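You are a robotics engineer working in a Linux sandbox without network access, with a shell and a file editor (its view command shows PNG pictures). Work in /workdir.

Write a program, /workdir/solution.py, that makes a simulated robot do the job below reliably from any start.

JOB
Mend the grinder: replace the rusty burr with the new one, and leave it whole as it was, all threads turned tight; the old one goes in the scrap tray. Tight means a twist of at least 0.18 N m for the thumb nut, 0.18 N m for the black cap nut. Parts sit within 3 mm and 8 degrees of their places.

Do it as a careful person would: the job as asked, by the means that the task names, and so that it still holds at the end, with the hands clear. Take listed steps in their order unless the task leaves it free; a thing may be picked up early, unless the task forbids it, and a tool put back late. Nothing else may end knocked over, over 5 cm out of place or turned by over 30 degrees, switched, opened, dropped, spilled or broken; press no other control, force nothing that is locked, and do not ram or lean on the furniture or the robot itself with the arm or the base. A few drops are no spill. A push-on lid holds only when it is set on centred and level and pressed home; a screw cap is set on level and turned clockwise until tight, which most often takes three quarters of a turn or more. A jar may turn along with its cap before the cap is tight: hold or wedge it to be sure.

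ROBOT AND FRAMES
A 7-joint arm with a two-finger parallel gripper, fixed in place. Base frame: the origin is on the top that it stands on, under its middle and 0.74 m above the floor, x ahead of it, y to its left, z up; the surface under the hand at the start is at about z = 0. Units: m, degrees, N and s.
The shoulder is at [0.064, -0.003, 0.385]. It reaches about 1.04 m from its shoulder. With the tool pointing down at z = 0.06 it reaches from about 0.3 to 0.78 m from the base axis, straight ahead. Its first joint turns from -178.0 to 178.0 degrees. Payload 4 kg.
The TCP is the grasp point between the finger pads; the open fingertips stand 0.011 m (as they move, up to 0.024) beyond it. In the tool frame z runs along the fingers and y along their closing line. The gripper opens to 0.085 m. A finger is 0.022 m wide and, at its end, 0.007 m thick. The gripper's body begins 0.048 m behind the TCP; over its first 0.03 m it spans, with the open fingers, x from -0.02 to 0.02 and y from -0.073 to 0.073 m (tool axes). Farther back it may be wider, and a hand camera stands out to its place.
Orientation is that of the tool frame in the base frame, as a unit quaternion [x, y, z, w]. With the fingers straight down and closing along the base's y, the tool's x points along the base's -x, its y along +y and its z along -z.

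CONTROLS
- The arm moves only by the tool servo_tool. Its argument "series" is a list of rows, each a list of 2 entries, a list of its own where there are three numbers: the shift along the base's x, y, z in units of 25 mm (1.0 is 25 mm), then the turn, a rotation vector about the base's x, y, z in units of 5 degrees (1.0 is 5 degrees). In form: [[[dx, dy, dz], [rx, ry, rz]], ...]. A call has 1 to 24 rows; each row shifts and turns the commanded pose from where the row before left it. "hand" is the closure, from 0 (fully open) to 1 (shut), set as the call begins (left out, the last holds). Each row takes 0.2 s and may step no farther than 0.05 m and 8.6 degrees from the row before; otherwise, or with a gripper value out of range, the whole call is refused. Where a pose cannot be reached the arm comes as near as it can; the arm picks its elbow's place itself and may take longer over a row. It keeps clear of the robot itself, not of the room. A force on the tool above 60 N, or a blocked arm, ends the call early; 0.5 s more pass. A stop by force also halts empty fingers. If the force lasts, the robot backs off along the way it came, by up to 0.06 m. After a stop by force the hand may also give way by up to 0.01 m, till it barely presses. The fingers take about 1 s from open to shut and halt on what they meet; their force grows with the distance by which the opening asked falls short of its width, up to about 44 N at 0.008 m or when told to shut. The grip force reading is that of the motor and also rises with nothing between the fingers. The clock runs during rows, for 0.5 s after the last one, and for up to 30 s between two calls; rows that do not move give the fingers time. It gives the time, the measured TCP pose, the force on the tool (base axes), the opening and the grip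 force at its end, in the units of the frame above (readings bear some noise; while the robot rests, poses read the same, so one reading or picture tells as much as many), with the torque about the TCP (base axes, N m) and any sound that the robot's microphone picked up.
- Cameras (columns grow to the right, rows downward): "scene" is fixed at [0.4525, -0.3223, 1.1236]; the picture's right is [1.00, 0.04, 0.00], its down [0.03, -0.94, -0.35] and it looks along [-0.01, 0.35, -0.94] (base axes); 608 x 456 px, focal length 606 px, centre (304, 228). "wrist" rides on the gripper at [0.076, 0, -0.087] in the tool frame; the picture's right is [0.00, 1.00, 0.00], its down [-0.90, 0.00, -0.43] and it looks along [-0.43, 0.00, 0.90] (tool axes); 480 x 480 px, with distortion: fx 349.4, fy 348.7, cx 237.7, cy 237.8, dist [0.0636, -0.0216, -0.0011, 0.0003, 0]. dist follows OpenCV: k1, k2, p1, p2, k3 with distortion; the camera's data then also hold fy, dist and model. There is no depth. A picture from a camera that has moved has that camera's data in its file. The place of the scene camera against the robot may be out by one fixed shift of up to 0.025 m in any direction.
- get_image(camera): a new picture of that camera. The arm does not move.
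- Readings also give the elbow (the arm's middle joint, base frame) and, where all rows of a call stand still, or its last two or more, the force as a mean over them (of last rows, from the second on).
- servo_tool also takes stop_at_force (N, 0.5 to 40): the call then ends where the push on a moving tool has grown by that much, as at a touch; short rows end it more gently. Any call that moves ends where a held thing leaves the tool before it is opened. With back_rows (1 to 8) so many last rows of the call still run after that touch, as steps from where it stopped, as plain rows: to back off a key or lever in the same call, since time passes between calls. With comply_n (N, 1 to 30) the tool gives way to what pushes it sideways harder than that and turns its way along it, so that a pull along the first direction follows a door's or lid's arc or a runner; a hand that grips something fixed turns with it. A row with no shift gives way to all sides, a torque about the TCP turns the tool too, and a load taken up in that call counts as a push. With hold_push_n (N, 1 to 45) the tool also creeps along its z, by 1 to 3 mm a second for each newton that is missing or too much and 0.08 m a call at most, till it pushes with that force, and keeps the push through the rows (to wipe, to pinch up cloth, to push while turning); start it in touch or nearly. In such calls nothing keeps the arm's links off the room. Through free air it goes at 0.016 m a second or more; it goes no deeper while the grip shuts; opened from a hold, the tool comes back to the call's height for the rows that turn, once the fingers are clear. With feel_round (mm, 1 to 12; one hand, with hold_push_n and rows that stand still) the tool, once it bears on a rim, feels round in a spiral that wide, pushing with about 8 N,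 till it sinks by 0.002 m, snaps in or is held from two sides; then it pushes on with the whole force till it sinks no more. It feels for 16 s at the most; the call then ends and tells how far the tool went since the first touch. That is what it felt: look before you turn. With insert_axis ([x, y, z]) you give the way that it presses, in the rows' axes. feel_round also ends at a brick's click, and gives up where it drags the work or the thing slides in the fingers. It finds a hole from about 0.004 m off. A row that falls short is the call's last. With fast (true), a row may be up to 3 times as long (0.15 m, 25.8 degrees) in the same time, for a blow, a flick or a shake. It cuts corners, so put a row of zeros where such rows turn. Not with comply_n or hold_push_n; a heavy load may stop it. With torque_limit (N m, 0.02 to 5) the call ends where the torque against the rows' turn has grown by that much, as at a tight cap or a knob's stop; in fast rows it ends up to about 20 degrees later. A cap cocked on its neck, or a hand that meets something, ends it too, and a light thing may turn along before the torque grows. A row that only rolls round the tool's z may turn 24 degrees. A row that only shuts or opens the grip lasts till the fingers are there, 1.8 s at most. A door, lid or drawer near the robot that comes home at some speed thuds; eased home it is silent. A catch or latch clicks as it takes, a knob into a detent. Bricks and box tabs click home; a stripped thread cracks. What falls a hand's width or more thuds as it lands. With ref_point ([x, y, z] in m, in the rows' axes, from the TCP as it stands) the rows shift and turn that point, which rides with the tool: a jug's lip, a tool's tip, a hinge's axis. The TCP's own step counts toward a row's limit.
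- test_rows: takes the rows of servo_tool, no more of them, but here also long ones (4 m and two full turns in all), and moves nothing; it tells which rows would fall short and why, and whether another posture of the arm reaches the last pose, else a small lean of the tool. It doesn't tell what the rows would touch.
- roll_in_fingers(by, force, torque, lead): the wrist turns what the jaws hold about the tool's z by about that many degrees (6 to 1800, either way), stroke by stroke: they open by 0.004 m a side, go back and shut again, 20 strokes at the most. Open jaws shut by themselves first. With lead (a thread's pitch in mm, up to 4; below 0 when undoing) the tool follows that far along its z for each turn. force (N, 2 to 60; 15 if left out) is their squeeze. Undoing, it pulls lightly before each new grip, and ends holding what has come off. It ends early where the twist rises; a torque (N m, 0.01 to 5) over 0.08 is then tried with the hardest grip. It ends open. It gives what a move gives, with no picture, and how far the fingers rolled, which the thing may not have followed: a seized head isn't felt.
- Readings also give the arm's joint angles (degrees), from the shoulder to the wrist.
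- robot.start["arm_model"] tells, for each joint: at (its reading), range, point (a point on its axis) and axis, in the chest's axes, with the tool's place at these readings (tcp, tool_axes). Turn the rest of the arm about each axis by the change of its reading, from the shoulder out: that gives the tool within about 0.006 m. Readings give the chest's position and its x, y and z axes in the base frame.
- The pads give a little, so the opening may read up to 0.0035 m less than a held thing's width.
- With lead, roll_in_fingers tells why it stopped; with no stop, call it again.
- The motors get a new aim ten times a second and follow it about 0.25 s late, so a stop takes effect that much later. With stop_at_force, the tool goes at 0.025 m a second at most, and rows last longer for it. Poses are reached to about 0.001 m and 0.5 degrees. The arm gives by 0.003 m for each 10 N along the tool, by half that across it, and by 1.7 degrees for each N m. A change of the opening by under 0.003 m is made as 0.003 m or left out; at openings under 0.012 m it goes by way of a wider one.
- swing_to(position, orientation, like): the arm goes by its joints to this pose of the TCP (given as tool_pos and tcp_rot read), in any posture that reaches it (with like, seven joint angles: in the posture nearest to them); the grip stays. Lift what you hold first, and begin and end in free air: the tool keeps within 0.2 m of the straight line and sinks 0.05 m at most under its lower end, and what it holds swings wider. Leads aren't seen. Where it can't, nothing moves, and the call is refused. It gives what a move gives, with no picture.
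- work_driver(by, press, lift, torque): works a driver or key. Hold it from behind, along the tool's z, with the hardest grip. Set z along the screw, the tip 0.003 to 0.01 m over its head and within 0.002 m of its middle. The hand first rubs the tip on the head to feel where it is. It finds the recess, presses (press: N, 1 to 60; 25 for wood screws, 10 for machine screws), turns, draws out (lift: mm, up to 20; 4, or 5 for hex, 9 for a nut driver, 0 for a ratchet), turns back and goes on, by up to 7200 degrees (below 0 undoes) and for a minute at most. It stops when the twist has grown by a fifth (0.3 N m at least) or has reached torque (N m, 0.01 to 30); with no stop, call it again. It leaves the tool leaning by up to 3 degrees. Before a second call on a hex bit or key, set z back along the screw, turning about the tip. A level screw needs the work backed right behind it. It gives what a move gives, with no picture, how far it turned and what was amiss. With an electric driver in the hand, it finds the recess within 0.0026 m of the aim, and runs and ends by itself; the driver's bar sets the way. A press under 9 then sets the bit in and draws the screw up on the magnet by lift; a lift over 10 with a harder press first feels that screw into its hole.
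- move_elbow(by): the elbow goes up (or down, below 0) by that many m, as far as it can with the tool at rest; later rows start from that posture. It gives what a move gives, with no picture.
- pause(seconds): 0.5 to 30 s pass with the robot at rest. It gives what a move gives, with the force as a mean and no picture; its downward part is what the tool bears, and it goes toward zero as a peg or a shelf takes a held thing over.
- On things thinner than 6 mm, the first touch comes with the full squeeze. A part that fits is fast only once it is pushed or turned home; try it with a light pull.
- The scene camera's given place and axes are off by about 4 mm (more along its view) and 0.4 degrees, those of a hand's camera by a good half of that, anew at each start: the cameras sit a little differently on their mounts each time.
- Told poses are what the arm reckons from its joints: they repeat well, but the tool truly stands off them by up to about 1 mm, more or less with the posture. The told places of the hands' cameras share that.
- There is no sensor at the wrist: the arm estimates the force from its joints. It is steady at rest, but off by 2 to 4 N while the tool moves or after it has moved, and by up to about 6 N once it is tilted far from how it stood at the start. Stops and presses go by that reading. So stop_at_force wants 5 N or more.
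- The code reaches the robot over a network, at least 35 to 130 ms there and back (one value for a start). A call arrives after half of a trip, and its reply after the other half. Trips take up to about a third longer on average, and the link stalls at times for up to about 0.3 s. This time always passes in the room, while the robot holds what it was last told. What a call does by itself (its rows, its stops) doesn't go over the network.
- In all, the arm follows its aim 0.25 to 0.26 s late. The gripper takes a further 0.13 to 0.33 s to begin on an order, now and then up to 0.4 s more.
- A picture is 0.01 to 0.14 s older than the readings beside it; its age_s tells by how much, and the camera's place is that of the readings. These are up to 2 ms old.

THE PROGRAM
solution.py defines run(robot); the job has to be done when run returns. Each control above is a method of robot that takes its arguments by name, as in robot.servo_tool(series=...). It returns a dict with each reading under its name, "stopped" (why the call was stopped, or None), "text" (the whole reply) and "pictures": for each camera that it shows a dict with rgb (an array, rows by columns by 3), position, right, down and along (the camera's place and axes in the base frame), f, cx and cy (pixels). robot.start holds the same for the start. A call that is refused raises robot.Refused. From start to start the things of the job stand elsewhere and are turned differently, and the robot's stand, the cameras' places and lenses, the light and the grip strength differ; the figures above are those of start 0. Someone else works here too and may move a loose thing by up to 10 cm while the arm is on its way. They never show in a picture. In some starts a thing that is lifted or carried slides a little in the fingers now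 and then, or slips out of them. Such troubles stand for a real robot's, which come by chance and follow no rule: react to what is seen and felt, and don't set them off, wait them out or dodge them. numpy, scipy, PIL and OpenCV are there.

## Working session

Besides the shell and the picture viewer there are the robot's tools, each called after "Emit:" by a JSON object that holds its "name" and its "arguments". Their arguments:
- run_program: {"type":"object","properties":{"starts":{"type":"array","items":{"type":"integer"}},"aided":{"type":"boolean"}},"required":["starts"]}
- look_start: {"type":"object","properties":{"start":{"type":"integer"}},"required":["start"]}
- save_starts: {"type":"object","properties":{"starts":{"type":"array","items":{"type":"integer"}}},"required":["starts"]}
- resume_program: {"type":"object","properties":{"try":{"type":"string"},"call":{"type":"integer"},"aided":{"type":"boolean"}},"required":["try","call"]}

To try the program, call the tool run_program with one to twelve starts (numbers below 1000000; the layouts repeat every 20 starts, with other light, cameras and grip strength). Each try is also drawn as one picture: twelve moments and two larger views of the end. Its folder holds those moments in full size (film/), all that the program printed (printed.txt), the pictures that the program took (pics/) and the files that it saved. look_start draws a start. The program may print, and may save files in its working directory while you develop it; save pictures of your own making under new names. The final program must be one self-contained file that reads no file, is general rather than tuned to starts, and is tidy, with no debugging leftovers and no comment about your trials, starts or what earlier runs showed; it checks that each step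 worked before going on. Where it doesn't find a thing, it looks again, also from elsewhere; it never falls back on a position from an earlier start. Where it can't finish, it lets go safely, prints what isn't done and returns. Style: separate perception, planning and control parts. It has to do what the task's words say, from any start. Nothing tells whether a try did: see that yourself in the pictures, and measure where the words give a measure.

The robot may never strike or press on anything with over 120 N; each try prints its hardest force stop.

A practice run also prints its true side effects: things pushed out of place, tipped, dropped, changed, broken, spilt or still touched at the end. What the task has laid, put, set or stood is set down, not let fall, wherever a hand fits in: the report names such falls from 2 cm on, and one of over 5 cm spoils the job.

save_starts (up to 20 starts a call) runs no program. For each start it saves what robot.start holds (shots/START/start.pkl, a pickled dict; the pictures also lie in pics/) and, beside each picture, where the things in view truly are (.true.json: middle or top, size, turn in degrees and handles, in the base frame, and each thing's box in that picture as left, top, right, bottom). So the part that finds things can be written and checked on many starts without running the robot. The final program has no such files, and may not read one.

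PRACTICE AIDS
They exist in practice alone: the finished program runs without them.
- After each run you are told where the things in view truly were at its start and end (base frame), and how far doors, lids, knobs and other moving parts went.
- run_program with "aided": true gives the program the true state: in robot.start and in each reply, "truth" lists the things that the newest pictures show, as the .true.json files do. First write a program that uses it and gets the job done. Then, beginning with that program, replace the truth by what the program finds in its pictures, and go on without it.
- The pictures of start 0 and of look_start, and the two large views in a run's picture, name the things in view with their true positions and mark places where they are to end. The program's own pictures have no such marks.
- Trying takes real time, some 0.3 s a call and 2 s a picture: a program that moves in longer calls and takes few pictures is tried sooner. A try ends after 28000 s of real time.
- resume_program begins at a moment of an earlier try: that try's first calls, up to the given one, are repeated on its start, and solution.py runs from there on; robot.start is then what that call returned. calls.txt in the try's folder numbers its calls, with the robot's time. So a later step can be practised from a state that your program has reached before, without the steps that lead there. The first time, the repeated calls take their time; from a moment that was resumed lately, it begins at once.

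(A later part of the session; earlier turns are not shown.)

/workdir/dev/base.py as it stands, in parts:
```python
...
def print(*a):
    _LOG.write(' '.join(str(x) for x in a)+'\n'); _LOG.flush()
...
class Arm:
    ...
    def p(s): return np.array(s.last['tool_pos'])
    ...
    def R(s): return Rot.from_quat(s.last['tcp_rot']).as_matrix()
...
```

```bash
cd /workdir; for s in 0 1; do sed "s/, /,/g; s/'//g; s/stopped in row/row/; s/: the torque grew by the amount asked.*/ TQ/" runs/010_start$s/log.txt | cut -c1-170; done
```

```text
loosened [(crank,[0.45,0.204,0.168],90,1),(p nut,[0.45,0.16,0.167],120,0)] gap 0.0268 44.0 T 0.07 h172.5 []
free [(crank,[0.45,0.204,0.168],90,0),(p nut,[0.45,0.16,0.167],40,0)] gap 0.0268 43.6 T 0.09 h42.3 []
L0.15 [(crank,[0.45,0.204,0.168],90,0),(p nut,[0.45,0.16,0.167],0,0)] gap 0.0268 43.5 T 0.01 h2.1 [row 12 TQ
L0.2 [(crank,[0.45,0.204,0.168],90,0),(p nut,[0.45,0.16,0.167],-2,0)] gap 0.0268 43.8 T 0.28 h0.8 [row 2 TQ
L0.25 [(crank,[0.45,0.204,0.168],90,0),(p nut,[0.45,0.16,0.167],-16,0)] gap 0.0268 43.9 T -0.29 h-12.7 [row 5 TQ
L0.3 [(crank,[0.45,0.204,0.168],90,0),(p nut,[0.45,0.16,0.167],-17,0)] gap 0.0268 43.4 T -0.03 h-14.3 [row 2 TQ
L0.35 [(crank,[0.45,0.204,0.168],90,0),(p nut,[0.45,0.16,0.167],-24,0)] gap 0.0264 43.5 T -0.14 h38.1 [row 12 TQ
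L0.4 [(crank,[0.45,0.204,0.168],90,0),(p nut,[0.45,0.16,0.167],-26,0)] gap 0.0268 44.0 T -0.25 h37.4 [row 2 TQ
L0.5 [(crank,[0.45,0.204,0.168],90,0),(p nut,[0.45,0.16,0.167],-26,0)] gap 0.0264 43.9 T -0.05 h75.7 [row 3 TQ
L0.7 [(crank,[0.45,0.204,0.168],90,0),(p nut,[0.45,0.16,0.167],-27,0)] gap 0.0264 44.0 T 0.07 h31.6 [row 12 TQ
hard [(crank,[0.45,0.204,0.168],90,0),(p nut,[0.45,0.16,0.167],-30,0)] gap 0.0268 43.4 T 0.18 h-37.4 []
knob [(crank,[0.45,0.204,0.168],90,0),(p nut,[0.45,0.16,0.167],-30,0)] gap 0.024 43.6 T 0.18 h90.5 []
   F [4.7,0.6,1.5]
dx-0.003 [(crank,[0.45,0.204,0.168],90,0),(p nut,[0.45,0.16,0.167],-30,0)] gap 0.024 43.9 T 0.22 h90.5 []
   F [9.9,1.2,1.0]
dx-0.006 [(crank,[0.45,0.204,0.168],90,0),(p nut,[0.45,0.16,0.167],-30,0)] gap 0.024 43.8 T 0.29 h90.6 []
   F [12.6,0.6,1.3]
dx-0.009 [(crank,[0.449,0.204,0.168],91,0),(p nut,[0.45,0.16,0.167],-29,0)] gap 0.024 43.5 T 0.43 h90.8 []
   F [-4.2,-1.5,2.4]
dx0 [(crank,[0.449,0.204,0.168],91,0),(p nut,[0.45,0.16,0.167],-29,0)] gap 0.024 43.6 T 0.23 h90.6 []
   F [-8.7,-2.2,4.2]
dx0.004 [(crank,[0.449,0.204,0.168],91,0),(p nut,[0.45,0.16,0.167],-29,0)] gap 0.024 44.0 T 0.15 h90.5 []
   F [-14.1,-2.7,6.9]
dx0.008 [(crank,[0.45,0.204,0.168],90,0),(p nut,[0.45,0.16,0.167],-30,0)] gap 0.024 43.6 T 0.05 h90.2 []
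   F [-1.1,-1.0,2.0]
dx0 [(crank,[0.45,0.204,0.168],90,0),(p nut,[0.45,0.16,0.167],-30,0)] gap 0.024 43.7 T 0.18 h90.3 []
released [(crank,[0.45,0.204,0.168],90,0),(p nut,[0.45,0.16,0.167],-30,0)] gap 0.0396 0.0 T -0.03 h90.3 []
loosened [(b nut,[0.365,0.16,0.087],0,0),(b nut,[0.535,0.16,0.087],100,0)] gap 0.0268 43.7 T -0.07 h50.6 []
free [(b nut,[0.365,0.16,0.087],0,0),(b nut,[0.535,0.16,0.087],41,0)] gap 0.0268 44.2 T 0.01 h-9.4 []
L0.15 [(b nut,[0.365,0.16,0.087],0,0),(b nut,[0.535,0.16,0.087],11,0)] gap 0.0264 43.8 T 0.15 h20.7 [row 8 TQ
L0.2 [(b nut,[0.365,0.16,0.087],0,0),(b nut,[0.535,0.16,0.087],-4,0)] gap 0.0264 43.5 T -0.04 h8.3 [row 5 TQ
L0.25 [(b nut,[0.365,0.16,0.087],0,0),(b nut,[0.535,0.16,0.087],-12,0)] gap 0.026 44.0 T 0.05 h1.8 [row 3 TQ
L0.3 [(b nut,[0.365,0.16,0.087],0,0),(b nut,[0.535,0.16,0.087],-19,0)] gap 0.0256 43.5 T 0.31 h-2.7 [row 3 TQ
L0.35 [(b nut,[0.365,0.16,0.087],0,0),(b nut,[0.535,0.16,0.087],-30,0)] gap 0.026 44.1 T 0.21 h-15.5 [row 4 TQ
L0.4 [(b nut,[0.365,0.16,0.087],0,0),(b nut,[0.535,0.16,0.087],-33,0)] gap 0.0248 43.5 T -0.19 h33.6 [row 6 TQ
L0.5 [(b nut,[0.365,0.16,0.087],0,0),(b nut,[0.535,0.16,0.087],-35,0)] gap 0.0252 43.7 T -0.04 h32.2 [row 2 TQ
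L0.7 [(b nut,[0.365,0.16,0.087],0,0),(b nut,[0.535,0.16,0.087],-35,0)] gap 0.0252 43.7 T 0.14 h30.0 [row 3 TQ
hard [(b nut,[0.365,0.16,0.087],0,0),(b nut,[0.535,0.16,0.087],-35,0)] gap 0.026 43.7 T -0.06 h-51.0 []
loosened [(crank,[0.5,0.246,0.168],90,0),(p nut,[0.5,0.29,0.167],120,0)] gap 0.0269 37.1 T 0.14 h-176.3 []
free [(crank,[0.5,0.246,0.168],90,0),(p nut,[0.5,0.29,0.167],40,0)] gap 0.0265 37.6 T 0.13 h53.1 []
L0.15 [(crank,[0.5,0.246,0.168],90,0),(p nut,[0.5,0.29,0.167],12,0)] gap 0.0265 37.1 T -0.07 h25.7 [row 8 TQ
L0.2 [(crank,[0.5,0.246,0.168],90,0),(p nut,[0.5,0.29,0.167],9,0)] gap 0.0265 38.1 T 0.02 h23.0 [row 3 TQ
L0.25 [(crank,[0.5,0.246,0.168],90,0),(p nut,[0.5,0.29,0.167],-11,0)] gap 0.0265 37.4 T -0.25 h2.4 [row 6 TQ
L0.3 [(crank,[0.5,0.246,0.168],90,0),(p nut,[0.5,0.29,0.167],-14,0)] gap 0.0265 37.7 T -0.18 h1.3 [row 2 TQ
L0.35 [(crank,[0.5,0.246,0.168],90,0),(p nut,[0.5,0.29,0.167],-20,0)] gap 0.0269 37.9 T -0.28 h90.5 [row 3 TQ
L0.4 [(crank,[0.5,0.246,0.168],90,0),(p nut,[0.5,0.29,0.167],-21,0)] gap 0.0269 37.3 T -0.16 h89.4 [row 2 TQ
L0.5 [(crank,[0.5,0.246,0.168],90,0),(p nut,[0.5,0.29,0.167],-22,0)] gap 0.0269 38.0 T -0.2 h88.1 [row 3 TQ
L0.7 [(crank,[0.5,0.246,0.168],90,0),(p nut,[0.5,0.29,0.167],-25,0)] gap 0.0269 37.6 T 0.46 h41.3 []
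hard [(crank,[0.5,0.246,0.168],90,0),(p nut,[0.5,0.29,0.167],-31,0)] gap 0.0269 37.9 T 0.51 h-25.1 []
knob [(crank,[0.5,0.246,0.168],90,0),(p nut,[0.5,0.29,0.167],-31,0)] gap 0.0239 37.9 T 0.16 h90.3 []
   F [-5.6,-0.6,2.3]
dx-0.003 [(crank,[0.5,0.246,0.168],90,0),(p nut,[0.5,0.29,0.167],-31,0)] gap 0.0239 37.9 T 0.2 h90.3 []
   F [-9.4,-1.3,4.2]
dx-0.006 [(crank,[0.5,0.246,0.168],90,0),(p nut,[0.5,0.29,0.167],-31,0)] gap 0.0239 37.7 T 0.2 h90.5 []
   F [-12.7,-1.8,3.9]
dx-0.009 [(crank,[0.5,0.246,0.168],90,0),(p nut,[0.5,0.29,0.167],-31,0)] gap 0.0239 38.0 T 0.31 h90.9 []
   F [1.7,0.4,-1.0]
dx0 [(crank,[0.5,0.246,0.168],90,0),(p nut,[0.5,0.29,0.167],-31,0)] gap 0.0239 37.8 T 0.32 h90.7 []
   F [7.1,1.1,-1.0]
dx0.004 [(crank,[0.5,0.246,0.168],90,0),(p nut,[0.5,0.29,0.167],-31,0)] gap 0.0239 37.8 T 0.21 h90.5 []
   F [11.3,1.3,-0.9]
dx0.008 [(crank,[0.499,0.246,0.168],89,0),(p nut,[0.5,0.29,0.167],-31,0)] gap 0.0239 38.0 T 0.02 h90.0 []
   F [-2.6,-0.4,-0.5]
dx0 [(crank,[0.5,0.246,0.168],89,0),(p nut,[0.5,0.29,0.167],-31,0)] gap 0.0239 37.8 T -0.02 h90.0 []
released [(crank,[0.5,0.246,0.168],89,0),(p nut,[0.5,0.29,0.167],-31,0)] gap 0.0397 0.1 T 0.01 h90.5 []
loosened [(b nut,[0.585,0.29,0.087],101,0),(b nut,[0.415,0.29,0.087],0,0)] gap 0.0269 37.8 T 0.14 h50.8 []
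free [(b nut,[0.585,0.29,0.087],41,0),(b nut,[0.415,0.29,0.087],0,0)] gap 0.0269 37.7 T 0.03 h-9.8 []
L0.15 [(b nut,[0.585,0.29,0.087],-6,0),(b nut,[0.415,0.29,0.087],0,0)] gap 0.0265 37.6 T 0.08 h4.1 [row 12 TQ
L0.2 [(b nut,[0.585,0.29,0.087],-13,0),(b nut,[0.415,0.29,0.087],0,0)] gap 0.0265 37.4 T 0.02 h-2.5 [row 3 TQ
L0.25 [(b nut,[0.585,0.29,0.087],-17,0),(b nut,[0.415,0.29,0.087],0,0)] gap 0.026 37.7 T 0.12 h-3.0 [row 2 TQ
L0.3 [(b nut,[0.585,0.29,0.087],-21,0),(b nut,[0.415,0.29,0.087],0,0)] gap 0.0256 37.6 T 0.18 h-3.8 [row 2 TQ
L0.35 [(b nut,[0.585,0.29,0.087],-24,0),(b nut,[0.415,0.29,0.087],0,0)] gap 0.0252 37.8 T 0.29 h-4.4 [row 2 TQ
L0.4 [(b nut,[0.585,0.29,0.087],-28,0),(b nut,[0.415,0.29,0.087],0,0)] gap 0.0252 37.8 T 0.02 h-7.1 [row 3 TQ
L0.5 [(b nut,[0.585,0.29,0.087],-31,0),(b nut,[0.415,0.29,0.087],0,0)] gap 0.0252 38.1 T 0.1 h36.1 [row 5 TQ
L0.7 [(b nut,[0.585,0.29,0.087],-34,0),(b nut,[0.415,0.29,0.087],0,0)] gap 0.0252 37.3 T 0.32 h31.2 [row 3 TQ
hard [(b nut,[0.585,0.29,0.087],-35,0),(b nut,[0.415,0.29,0.087],0,0)] gap 0.026 37.6 T 0.06 h-50.2 []
```

```bash
cd /workdir && ls && ls dev runs v | head -120 && cat dev/base.py
```

```text
dev
pics
runs
shots
solution.py
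start0
v
dev:
base.py
e1.py
e2.py
e3.py
e4.py
e5.py
e6.py
e7.py
e8.py
e9.py
last.sh
mont.py
short.py

runs:
002_start0
003_start0
004_start0
005_start0
006_start0
007_start0
008_start0
008_start1
008_start13
008_start14
008_start3
008_start5
008_start8
008_start9
009_start13
009_start14
009_start5
009_start8
009_start9
010_start0
010_start1

v:
a.png
b.png
c.png
sc0.png
sc12.png
sc18.png
sc6.png
ws.png
import numpy as np, cv2, math, pickle
from scipy.spatial.transform import Rotation as Rot
_LOG=open('log.txt','w')
def print(*a):
    _LOG.write(' '.join(str(x) for x in a)+'\n'); _LOG.flush()
def down(yaw):
    a=math.radians(yaw); x=np.array([math.cos(a),math.sin(a),0]); z=np.array([0,0,-1.])
    return np.column_stack([x,np.cross(z,x),z])
def heading(R): return math.degrees(math.atan2(R[1,0],R[0,0]))
def hand(gap): return float(np.clip(1-gap/0.0852,0,1))
CAM_P=np.array([0.076,0,-0.087])
CAM_R=np.column_stack([[0,1,0],[-0.9023,0,-0.431],[-0.431,0,0.9023]])
Z=[[0,0,0],[0,0,0]]
STD=['time','tool_pos','tcp_rot','contact_force','wrist_torque','finger_gap','grasp_force','joint angles','elbow','chest position','chest axes',"joints allow a turn about the tool's z of",'mean force']
class Arm:
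    def __init__(s,robot):
        s.r=robot; s.last=robot.start; s.sync()
    def sync(s): s.cp=s.p; s.cR=s.R
    @property
    def p(s): return np.array(s.last['tool_pos'])
    @property
    def R(s): return Rot.from_quat(s.last['tcp_rot']).as_matrix()
    def servo(s,rows,**k):
        s.last=s.r.servo_tool(series=rows,**k)
        for d,r in rows:
            s.cp=s.cp+np.array(d)*0.025; s.cR=Rot.from_rotvec(np.radians(r)*5).as_matrix()@s.cR
        if s.last['stopped'] or 'hold_push_n' in k or 'out of reach' in s.last['text']: s.sync()
        return s.last
    def rows(s,p,R=None,step=0.045,ang=8.0,n=None):
        d=np.array(p)-s.cp
        rv=np.zeros(3) if R is None else np.degrees(Rot.from_matrix(R@s.cR.T).as_rotvec())
        if n is None: n=max(1,math.ceil(np.linalg.norm(d)/step),math.ceil(np.linalg.norm(rv)/ang))
        return [[(d/n/0.025).tolist(),(rv/n/5).tolist()] for _ in range(n)]
    def move(s,p,R=None,step=0.045,ang=8.0,**k):
        rows=s.rows(p,R,step,ang)
        for i in range(0,len(rows),24):
            s.servo(rows[i:i+24],**k)
            if s.last['stopped']: break
        return s.last
    def rollrows(s,deg,step=23):
        n=math.ceil(abs(deg)/step); ax=-s.cR[:,2]
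        return [[[0,0,0],(ax*deg/n/5).tolist()]]*n
    def swing(s,p,yaw):
        az=math.degrees(math.atan2(p[1],p[0]-0.06))
        like=[az,20,0,90,0,70,(yaw-az+180)%360-180]
        s.last=s.r.swing_to(position=list(map(float,p)),orientation=Rot.from_matrix(down(yaw)).as_quat().tolist(),like=like)
        s.cp=np.array(p,float); s.cR=down(yaw)
    def pic(s,names=(),cam='wrist'):
        r=s.r.get_image(camera=cam)
        for t in r.get('truth',[]):
            if any(n in t['name'] for n in names): print('    TRUE',t['name'],t.get('centre',t.get('top')),t['yaw'],t.get('tilt'))
        s.truth=r.get('truth')
        return r['pictures'][cam]
    def show(s,tag=''):
        l=s.last; R=s.R
        print(f"{tag} t{l['time']} p{l['tool_pos']} e{np.round((s.p-s.cp)*1e3,1).tolist()} h{heading(R):.1f} F{l['contact_force']} T{l['wrist_torque']} gap {l['finger_gap']} {l['grasp_force']} J3,7 {l['joint angles'][2]},{l['joint angles'][6]}")
        for t in l['text'].split('\n'):
            if t.split(':')[0] not in STD: print('    >>',t[:230])
def cam_pose(eye,target,right):
    z=np.array(target,float)-eye; z/=np.linalg.norm(z)
    x=np.array(right,float)-z*np.dot(z,right)
    x/=np.linalg.norm(x); y=np.cross(z,x)
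    Rc=np.column_stack([x,y,z]); R=Rc@CAM_R.T
    return np.array(eye)-R@CAM_P,R
def sidepic(a,target,heading_,dist,elev):
    h=math.radians(heading_); e=math.radians(elev)
    d=np.array([math.cos(h)*math.cos(e),math.sin(h)*math.cos(e),math.sin(e)])
    p,R=cam_pose(np.array(target)+dist*d,target,right=[math.sin(h),-math.cos(h),0])
    a.move(p,R); a.pic()
```

```bash
cd /workdir && cat dev/e8.py && cat dev/mont.py && cat shots/0/pics/000_scene.true.json
```

```text
def run(robot):
    a=Arm(robot); rec=[]
    try: job(a,robot,rec)
    except Exception as e:
        import traceback; print(traceback.format_exc())
    pickle.dump(rec,open('rec.pkl','wb'))
def job(a,robot,rec):
    T={t['name']:t for t in robot.start['truth']}
    G=np.array(T['grinder hopper']['centre'][:2]); yaw=T['grinder hopper']['yaw']
    c,s=math.cos(math.radians(yaw)),math.sin(math.radians(yaw))
    W=lambda x,y: G+np.array([c*x-s*y,s*x+c*y])
    az=lambda p: math.degrees(math.atan2(p[1],p[0]-0.06))
    def near(h,p,per=360): return az(p)+(h-az(p)+per/2)%per-per/2
    seed=int(abs(T['new burr']['centre'][0])*1000)
    OFF={494:0.0,720:0.001,441:0.002,232:0.0015,87:0.0007}.get(seed,0.0005); print('OFF',OFF)
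    off=OFF*np.array([0.8,0.6])
    def pic(tag,names=()):
        p=a.pic(names); rec.append((tag,p,a.truth,{k:a.last[k] for k in ('tool_pos','tcp_rot','finger_gap','joint angles')}))
    def go(xy,z,h=None,**k):
        if h is not None:
            d=near(h,xy)-near(heading(a.cR),a.cp)
            if abs(d)>150: a.move([*(a.cp[:2]+xy)/2,z],down(heading(a.cR)+d/2))
        a.move([*xy,z],None if h is None else down(h),**k)
    def up(z,**k): a.move([*a.cp[:2],z],**k)
    def held():
        if a.last['finger_gap']<0.015: a.show('LOST'); raise RuntimeError('lost')
    busy=[(np.array(T['new burr']['centre'][:2]),0.05),(np.array(T['bmill scrap']['top'][:2]),0.09)]
    def spot(r,ys,xs):
        best=None
        for x in xs:
            for y in ys:
                p=W(x,y); d=np.linalg.norm(p-[0.06,0])
                if 0.3<d<0.68 and all(np.linalg.norm(p-q)>r+rq for q,rq in busy):
                    sc=math.hypot(x,y)
                    if best is None or sc<best[0]: best=(sc,p)
        busy.append((best[1],r)); return best[1]
    xs=np.arange(-0.4,0.4,0.01)
    try: P={'hopper':spot(0.10,[-0.15,-0.18],xs)}
    except: P={'hopper':spot(0.10,[0,-0.1],[-0.28,0.28])}
    for n in ('cap','collar','nutA','nutB'): P[n]=spot(0.035,[-0.13,-0.17,-0.21],xs)
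    try: P['crank']=spot(0.04,[-0.20],xs)
    except: P['crank']=spot(0.04,[0.0],[-0.2,0.2,0.3,-0.3])
    print(P)
    def settle():
        tgt=a.cp.copy()
        for i in range(3):
            e=tgt-a.p
            if np.abs(e[:2]).max()<0.0003: break
            a.move(a.cp+0.7*e)
        return tgt
    def unscrew(xy,half):
        a.servo([Z]+a.rollrows(-half),hand=hand(0.036),torque_limit=0.6)
        for k in range(20):
            a.servo([Z]+a.rollrows(2*half),hand=1)
            if k==0: a.show('turn0')
            if (k+1)*2*half>=1950:
                z=a.cp[2]
                a.servo([[[0,0,0.14],[0,0,0]],Z,Z])
                if a.p[2]-z>0.0015:
                    a.show(f'off after {(k+1)*2*half}'); a.servo([[[0,0,0.1],[0,0,0]]]+a.rollrows(-half)); return
                a.move([*xy,z])
            a.servo([Z]+a.rollrows(-2*half)+[[[0,0,2*half/360/25],[0,0,0]]],hand=hand(0.036))
        raise RuntimeError('stuck')
    GZ={}
    def put(n,h,z,gap,zt):
        up(zt,step=0.02); held(); go(P[n],zt,h); held(); pic('carry_'+n); up(z+0.004,step=0.03)
        up(z-0.008,step=0.001,stop_at_force=6); a.show('down '+n); GZ[n]=(a.p,h)
        a.servo([Z],hand=hand(gap)); up(z+0.05); pic('parked_'+n)
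    def get(n,gap,name):
        p,h=GZ[n]; up(max(a.cp[2],0.22)); go(p[:2],0.22,h,hand=hand(gap)); up(p[2]+0.05); pic('fetch_'+n)
        up(p[2],step=0.02); a.servo([Z],hand=1); a.show('got '+n); held(); pic('grip_'+n,[name])
    def lower(z,tag,feel=True):
        for i in range(4):
            up(z-0.004,step=0.0015,stop_at_force=6); a.show(tag)
            if a.p[2]<z+0.0015: return True
            if not feel: return False
            a.servo([Z,Z],hold_push_n=8,feel_round=3); a.show('  feel')
    def screw(xy,zseat,tag,mode):
        up(zseat,step=0.001,stop_at_force=6); a.show('on stud'); z0=a.p[2]; half=105
        for k in range(14):
            zc=a.p[2]-0.0015
            a.servo([Z,[[0,0,(zc-a.cp[2])/0.025],[0,0,0]]]+a.rollrows(-2*half),hand=1,torque_limit=0.3); a.show(f'in{k} dz {1e3*(a.p[2]-z0):.1f}')
            if a.last['stopped'] and k>5: break
            if k in(1,): pic('screwing',[tag])
            a.servo([Z]+[[[0,0,(a.p[2]-a.cp[2])/0.025],[0,0,0]]],hand=hand(0.036))
            a.servo(a.rollrows(near(az(xy)+half,xy)-near(heading(a.cR),xy)))
        pic('snug',[tag,'crank'])
        if mode=='steps':
            for k in range(16):
                a.servo(a.rollrows(-2)+[Z,Z]); a.show(f'step{k}')
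                if abs(a.last['wrist_torque'][2])>1.3: break
        else:
            a.servo([Z],hand=hand(0.036)); a.move(a.p,down(az(xy)+40))
            a.last=robot.roll_in_fingers(by=80,torque=mode,lead=1.0,force=40); a.sync(); a.show('rollin')
        pic('tight',[tag,'crank'])
        a.servo([Z],hand=hand(0.04)); up(0.24); pic('after',[tag,'crank'])
    up(0.45); a.swing([*G,0.32],az(G)); pic('mid')
    for dh in (-100,100,0): go(G,0.23,az(G)+dh); pic('cal')
    # cap
    go(G,0.22,az(G),hand=hand(0.04)); up(0.184,step=0.02); pic('at_cap'); unscrew(G,135); pic('held_cap',['cap'])
    put('cap',az(P['cap']),0.028,0.045,0.205)
    hc=yaw-90
    up(0.22); go(G,0.22,hc); pic('over_crank',['crank']); up(0.1695,step=0.02); a.servo([Z],hand=1); pic('held_crank',['crank'])
    put('crank',hc,0.0255,0.045,0.205)
    up(0.22); go(G,0.21,az(G),hand=hand(0.05)); pic('over_collar'); up(0.156,step=0.02); a.servo([Z],hand=1); pic('held_collar')
    put('collar',az(P['collar']),0.026,0.055,0.205)
    N={'nutA':W(-0.085,0),'nutB':W(0.085,0)}
    for n,xy in N.items():
        up(0.21); go(xy,0.21,az(xy),hand=hand(0.036)); up(0.16); pic('over_'+n); up(0.110,step=0.02); unscrew(xy,105); pic('held_'+n)
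        up(0.17,step=0.02); put(n,az(P[n]),0.034,0.045,0.21)
    hh=near(yaw,G,180)
    up(0.22); go(G,0.21,hh,hand=hand(0.034)); pic('over_hopper'); up(0.140,step=0.004,stop_at_force=8); a.show('at boss'); a.servo([Z],hand=1); a.show('grip'); pic('held_hopper',['hopper'])
    zh=a.p[2]
    put('hopper',hh,zh-0.07,0.034,zh+0.11)
    up(0.22); go(G,0.21,az(G),hand=hand(0.04)); pic('over_rusty'); up(0.120,step=0.004,stop_at_force=8); a.show('at burr'); a.servo([Z],hand=1); a.show('grip'); pic('held_rusty')
    up(0.235,step=0.01); a.show('lifted'); held(); tr=np.array(T['bmill scrap']['top'][:2]); go(tr,0.235,az(tr)); up(0.14); pic('over_tray'); up(0.06); up(0.045,step=0.001,stop_at_force=6); a.show('in tray')
    a.servo([Z],hand=hand(0.04)); up(0.16); pic('tray_done',['rusty'])
    for k in range(3):
        B=T['new burr']['centre'] if k==0 else B
        go(np.array(B[:2]),0.16,az(B),hand=hand(0.045)); pic('burr_far'); t=[t for t in a.truth if t['name']=='new burr'][0]; B=t['centre']
        hb=near(t['yaw'],B,90); go(np.array(B[:2]),0.16,hb); up(0.10); pic('burr_near'); up(0.050,step=0.02); a.servo([Z],hand=1); pic('grip_burr',['new burr'])
        if a.last['finger_gap']>0.015: break
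        B=[t for t in a.truth if t['name']=='new burr'][0]['centre']; up(0.16)
    up(0.235,step=0.02); held(); go(G+off,0.235,near(yaw,G,90)); up(0.222); settle(); pic('hover_burr',['new burr'])
    lower(0.120,'burr'); pic('seated_burr',['new burr']); a.servo([Z],hand=hand(0.04)); up(0.21); pic('done_burr',['new burr'])
    get('hopper',0.034,'hopper'); up(zh+0.11,step=0.02); held(); go(G+off,zh+0.11,hh); up(zh+0.065); settle(); pic('hover_hopper',['hopper'])
    lower(zh,'hopper'); pic('seated_hopper',['hopper']); a.servo([Z],hand=hand(0.034)); up(0.21); pic('done_hopper',['hopper'])
    for (n,xy),mode in zip(N.items(),(0.3,'steps')):
        get(n,0.045,'thumb'); up(0.21,step=0.02); held(); go(xy+off,0.21,az(xy)+105); up(0.130); settle(); pic('hover_'+n,['thumb'])
        screw(xy,0.110,'thumb',mode)
    get('collar',0.055,'collar'); up(0.21,step=0.02); held(); go(G+off,0.21,az(G)); up(0.198); settle(); pic('hover_collar',['collar'])
    lower(0.156,'collar'); a.servo([Z],hand=hand(0.05)); up(0.21); pic('done_collar',['collar'])
    get('crank',0.045,'crank'); up(0.21,step=0.02); held(); go(G+off,0.21,hc); up(0.198); settle(); pic('hover_crank',['crank'])
    lower(0.1695,'crank'); pic('seated_crank',['crank']); a.servo([Z],hand=hand(0.045)); up(0.22); pic('done_crank',['crank'])
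    get('cap',0.045,'cap'); up(0.22,step=0.02); held(); go(G+off,0.22,az(G)+105); up(0.20); settle(); pic('hover_cap',['cap'])
    screw(G,0.184,'cap',0.5 if OFF<0.0012 else 'steps')
    go(G,0.26,hc); pic('end',['cap','crank','collar','thumb','hopper','burr'])
import sys,cv2,numpy as np,glob
# usage: mont.py out cols scale files... (file may be path:x0,y0,x1,y1)
out,cols,sc=sys.argv[1],int(sys.argv[2]),float(sys.argv[3])
ims=[]
for f in sys.argv[4:]:
    c=None
    if ':' in f: f,c=f.split(':'); c=[int(v) for v in c.split(',')]
    for g in sorted(glob.glob(f)):
        im=cv2.imread(g)
        if c: im=im[c[1]:c[3],c[0]:c[2]]
        im=cv2.resize(im,None,fx=sc,fy=sc,interpolation=cv2.INTER_CUBIC if sc>1 else cv2.INTER_AREA)
        cv2.putText(im,g.split('/')[-1][:-4],(4,14),0,0.45,(0,255,255),1); ims.append(im)
h=max(i.shape[0] for i in ims); w=max(i.shape[1] for i in ims)
rows=(len(ims)+cols-1)//cols
M=np.zeros((rows*h,cols*w,3),np.uint8)
for k,i in enumerate(ims): M[k//cols*h:k//cols*h+i.shape[0],k%cols*w:k%cols*w+i.shape[1]]=i
cv2.imwrite(out,M)
{"time_s": 0.0, "things": [{"name": "new burr", "centre": [0.732, 0.013, 0.018], "size": [0.044, 0.044, 0.036], "yaw": -91.0, "tilt": 0, "foot_top_z": [0.0, 0.036], "box": [449, 263, 473, 286]}, {"name": "grinder hopper", "centre": [0.45, 0.16, 0.1], "size": [0.2, 0.084, 0.06], "yaw": 0.0, "tilt": 0, "foot_top_z": [0.07, 0.13], "box": [263, 155, 369, 202]}, {"name": "black collar", "centre": [0.45, 0.16, 0.137], "size": [0.034, 0.034, 0.014], "yaw": 0.0, "tilt": 0, "foot_top_z": [0.13, 0.144], "box": [307, 165, 326, 181]}, {"name": "grinder crank", "centre": [0.45, 0.204, 0.168], "size": [0.112, 0.024, 0.048], "yaw": 90.0, "tilt": 0, "foot_top_z": [0.144, 0.192], "box": [310, 109, 325, 175]}, {"name": "thumb nut", "centre":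 [0.365, 0.16, 0.087], "size": [0.027, 0.027, 0.022], "yaw": 0.0, "tilt": 0, "foot_top_z": [0.076, 0.098], "box": [264, 172, 279, 188]}, {"name": "thumb nut", "centre": [0.535, 0.16, 0.087], "size": [0.027, 0.027, 0.022], "yaw": 0.0, "tilt": 0, "foot_top_z": [0.076, 0.098], "box": [354, 175, 369, 191]}, {"name": "black cap nut", "centre": [0.45, 0.16, 0.167], "size": [0.027, 0.027, 0.022], "yaw": 0.0, "tilt": 0, "foot_top_z": [0.156, 0.178], "box": [309, 155, 325, 173]}, {"name": "rusty burr", "centre": [0.45, 0.16, 0.088], "size": [0.044, 0.044, 0.036], "yaw": 0.0, "tilt": 0, "foot_top_z": [0.07, 0.106], "box": [305, 179, 328, 192]}, {"name": "bmill scrap", "top": [0.8, 0.16, 0.004], "size": [0.124, 0.094], "yaw": 0.0}, {"name": "leaflet", "centre": [0.151, 0.381, 0.133], "size": [0.42, 0.193, 0.265], "yaw": -10.0, "tilt": 0, "foot_top_z": [0.0, 0.265], "box": [51, 0, 285, 158]}]}
```

```bash
cd /workdir && python dev/mont.py v/a.png 4 0.66 shots/{0,1,2,3,4,5,6,7,8,9,10,11}/pics/000_scene.png && python dev/mont.py v/b.png 4 0.66 shots/{12,13,14,15,16,17,18,19}/pics/000_scene.png && python - <<'E'
import json,numpy as np,pickle
for s in range(20):
    T={t['name']:t for t in json.load(open(f'shots/{s}/pics/000_scene.true.json'))['things']}
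    st=pickle.load(open(f'shots/{s}/start.pkl','rb'))
    g=T['grinder hopper']; a=np.radians(g['yaw']); R=np.array([[np.cos(a),np.sin(a)],[-np.sin(a),np.cos(a)]])
    f=lambda p: np.round(R@(np.array(p[:2])-g['centre'][:2]),2).tolist()
    b=T.get('new burr'); t=T.get('bmill scrap'); l=T.get('leaflet')
    print(s,g['centre'][:2],g['yaw'],'burr',b and (b['centre'][:2],f(b['centre'])),'tray',t and (t['top'][:2],f(t['top']),t['yaw']),'leaf',l and (f(l['centre']),l['yaw']-g['yaw']),'base',f([0,0]),'tool',st['tool_pos'])
E
```

```text
0 [0.45, 0.16] 0.0 burr ([0.732, 0.013], [0.28, -0.15]) tray ([0.8, 0.16], [0.35, 0.0], 0.0) leaf ([-0.3, 0.22], -10.0) base [-0.45, -0.16] tool [0.2826, 0.3509, 0.3611]
1 [0.5, 0.29] -180.0 burr ([0.395, 0.423], [0.1, -0.13]) tray ([0.233, 0.404], [0.27, -0.11], -108.0) leaf None base [0.5, 0.29] tool [0.3071, 0.2856, 0.4177]
2 [0.55, 0.29] -180.0 burr ([0.555, 0.428], [-0.01, -0.14]) tray ([0.304, 0.336], [0.25, -0.05], 4.0) leaf None base [0.55, 0.29] tool [0.3685, 0.3203, 0.3823]
3 [0.55, 0.34] -180.0 burr ([0.511, 0.457], [0.04, -0.12]) tray ([0.2, 0.34], [0.35, -0.0], 180.0) leaf None base [0.55, 0.34] tool [0.2377, 0.4377, 0.4001]
4 [0.45, 0.16] 0.0 burr ([0.634, -0.017], [0.18, -0.18]) tray ([0.8, 0.16], [0.35, 0.0], 0.0) leaf None base [-0.45, -0.16] tool [0.4637, -0.1025, 0.3873]
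5 [0.11, -0.5] -90.0 burr ([0.232, -0.681], [0.18, 0.12]) tray ([0.105, -0.718], [0.22, -0.01], 151.0) leaf ([-0.26, 0.23], 2.0) base [-0.5, -0.11] tool [0.2868, -0.3595, 0.4364]
6 [0.55, 0.06] 0.0 burr ([0.576, -0.114], [0.03, -0.17]) tray ([0.758, 0.039], [0.21, -0.02], 170.0) leaf None base [-0.55, -0.06] tool [0.45, -0.0919, 0.4258]
7 [0.5, 0.29] -180.0 burr ([0.179, 0.434], [0.32, -0.14]) tray ([0.274, 0.292], [0.23, -0.0], -111.0) leaf None base [0.5, 0.29] tool [0.2457, 0.3922, 0.3862]
8 [0.559, -0.148] 135.0 burr ([0.441, 0.04], [0.22, -0.05]) tray ([0.311, 0.099], [0.35, 0.0], 135.0) leaf None base [0.5, 0.29] tool [0.5019, 0.2087, 0.4309]
9 [0.5, 0.29] -180.0 burr ([0.087, 0.415], [0.41, -0.13]) tray ([0.15, 0.29], [0.35, -0.0], 180.0) leaf None base [0.5, 0.29] tool [0.4569, 0.0153, 0.4567]
10 [0.45, 0.16] 0.0 burr ([0.617, 0.0], [0.17, -0.16]) tray ([0.8, 0.16], [0.35, 0.0], 0.0) leaf None base [-0.45, -0.16] tool [0.4539, 0.0736, 0.401]
11 [0.55, 0.29] -180.0 burr ([0.532, 0.436], [0.02, -0.15]) tray ([0.348, 0.294], [0.2, -0.0], -85.0) leaf None base [0.55, 0.29] tool [0.3791, 0.2606, 0.4628]
12 [0.45, 0.34] -180.0 burr ([0.237, 0.31], [0.21, 0.03]) tray ([0.136, 0.484], [0.31, -0.14], 171.0) leaf None base [0.45, 0.34] tool [0.253, 0.3838, 0.4579]
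13 [0.34, -0.15] 90.0 burr ([0.494, 0.004], [0.15, -0.15]) tray ([0.34, 0.2], [0.35, 0.0], 90.0) leaf None base [0.15, 0.34] tool [0.5021, 0.2076, 0.4414]
14 [0.55, 0.06] 0.0 burr ([0.72, 0.129], [0.17, 0.07]) tray ([0.716, -0.069], [0.17, -0.13], -173.0) leaf None base [-0.55, -0.06] tool [0.4509, 0.0922, 0.4613]
15 [0.24, -0.5] 90.0 burr ([0.309, -0.274], [0.23, -0.07]) tray ([0.24, -0.15], [0.35, 0.0], 90.0) leaf None base [0.5, 0.24] tool [0.5319, -0.1121, 0.375]
16 [0.55, 0.34] -180.0 burr ([0.354, 0.385], [0.2, -0.05]) tray ([0.2, 0.34], [0.35, -0.0], 180.0) leaf None base [0.55, 0.34] tool [0.458, -0.0393, 0.4004]
17 [0.55, 0.06] 0.0 burr ([0.634, -0.127], [0.08, -0.19]) tray ([0.754, 0.07], [0.2, 0.01], -162.0) leaf ([-0.26, 0.22], -11.0) base [-0.55, -0.06] tool [0.395, 0.1812, 0.3644]
18 [0.55, 0.34] -180.0 burr ([0.313, 0.462], [0.24, -0.12]) tray ([0.2, 0.34], [0.35, -0.0], 180.0) leaf None base [0.55, 0.34] tool [0.4647, 0.1545, 0.3733]
19 [0.55, 0.29] -180.0 burr ([0.572, 0.447], [-0.02, -0.16]) tray ([0.433, 0.436], [0.12, -0.15], 105.0) leaf ([-0.1, 0.3], 0.0) base [0.55, 0.29] tool [0.5269, -0.1137, 0.3578]
```

View /workdir/v/a.png

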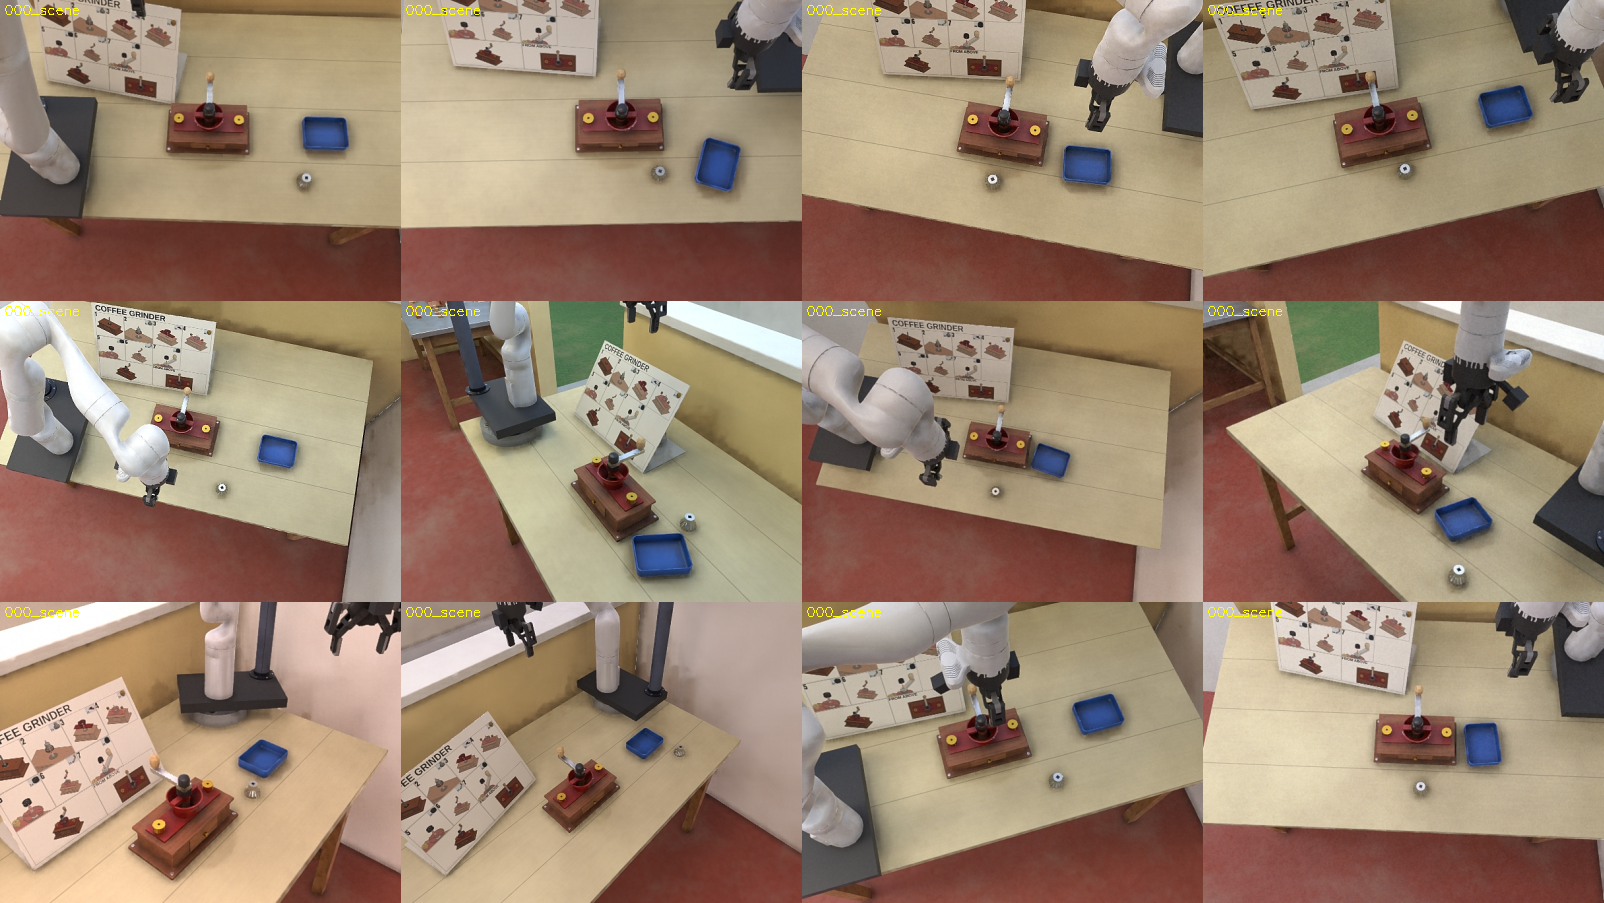

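```bash
cd /workdir && mkdir -p data && cat > dev/recm.py <<'E'
import sys,pickle,cv2,numpy as np
# usage: recm.py rec.pkl out cols scale idx-range [crop]
rec=pickle.load(open(sys.argv[1],'rb')); out,cols,sc=sys.argv[2],int(sys.argv[3]),float(sys.argv[4])
idx=[]
for p in sys.argv[5].split(','):
    if '-' in p: a,b=map(int,p.split('-')); idx+=list(range(a,min(b+1,len(rec))))
    else: idx.append(int(p))
c=[int(v) for v in sys.argv[6].split(',')] if len(sys.argv)>6 else None
ims=[]
for i in idx:
    im=np.ascontiguousarray(rec[i][1]['rgb'][:,:,::-1])
    if c: im=im[c[1]:c[3],c[0]:c[2]]
    im=cv2.resize(im,None,fx=sc,fy=sc,interpolation=cv2.INTER_CUBIC if sc>1 else cv2.INTER_AREA)
    cv2.putText(im,f'{i} {rec[i][0]}',(4,14),0,0.45,(0,255,255),1); ims.append(im)
h=max(i.shape[0] for i in ims); w=max(i.shape[1] for i in ims)
rows=(len(ims)+cols-1)//cols
M=np.zeros((rows*h,cols*w,3),np.uint8)
for k,i in enumerate(ims): M[k//cols*h:k//cols*h+i.shape[0],k%cols*w:k%cols*w+i.shape[1]]=i
cv2.imwrite(out,M)
E
python - <<'E'
import pickle
rec=pickle.load(open('/workdir/runs/009_start9/rec.pkl','rb'))
print([(i,r[0]) for i,r in enumerate(rec)])
print({k:(v if k!='rgb' else v.shape) for k,v in rec[0][1].items()})
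E
python dev/recm.py runs/009_start9/rec.pkl v/a.png 5 0.7 0-19
```

```text
[(0, 'mid'), (1, 'cal'), (2, 'cal'), (3, 'cal'), (4, 'at_cap'), (5, 'held_cap'), (6, 'carry_cap'), (7, 'parked_cap'), (8, 'over_crank'), (9, 'held_crank'), (10, 'carry_crank'), (11, 'parked_crank'), (12, 'over_collar'), (13, 'held_collar'), (14, 'carry_collar'), (15, 'parked_collar'), (16, 'over_nutA'), (17, 'held_nutA'), (18, 'carry_nutA'), (19, 'parked_nutA'), (20, 'over_nutB'), (21, 'held_nutB'), (22, 'carry_nutB'), (23, 'parked_nutB'), (24, 'over_hopper'), (25, 'held_hopper'), (26, 'carry_hopper'), (27, 'parked_hopper'), (28, 'over_rusty'), (29, 'held_rusty'), (30, 'over_tray'), (31, 'tray_done'), (32, 'burr_far'), (33, 'burr_near'), (34, 'grip_burr'), (35, 'hover_burr'), (36, 'seated_burr'), (37, 'done_burr'), (38, 'fetch_hopper'), (39, 'grip_hopper'), (40, 'hover_hopper'), (41, 'seated_hopper'), (42, 'done_hopper'), (43, 'fetch_nutA'), (44, 'grip_nutA'), (45, 'hover_nutA'), (46, 'screwing'), (47, 'snug'), (48, 'tight'), (49, 'after'), (50, 'fetch_nutB'), (51, 'grip_nutB'), (52, 'hover_nutB'), (53, 'screwing'), (54, 'snug'), (55, 'tight'), (56, 'after'), (57, 'fetch_collar'), (58, 'grip_collar'), (59, 'hover_collar'), (60, 'done_collar'), (61, 'fetch_crank'), (62, 'grip_crank'), (63, 'hover_crank'), (64, 'seated_crank'), (65, 'done_crank'), (66, 'fetch_cap'), (67, 'grip_cap'), (68, 'hover_cap'), (69, 'screwing'), (70, 'snug'), (71, 'tight'), (72, 'after'), (73, 'end')]
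{'position': array([0.5624, 0.3317, 0.406 ]), 'right': array([ 0.5521, -0.8338, -0.0023]), 'down': array([-0.7526, -0.4995,  0.4291]), 'along': array([-0.3589, -0.2352, -0.9033]), 'f': 349.4, 'cx': 237.7, 'cy': 237.8, 'fy': 348.7, 'dist': array([ 0.0636, -0.0216, -0.0011,  0.0003,  0.    ]), 'model': 'radial', 'age_s': 0.083, 'rgb': (480, 480, 3)}
```

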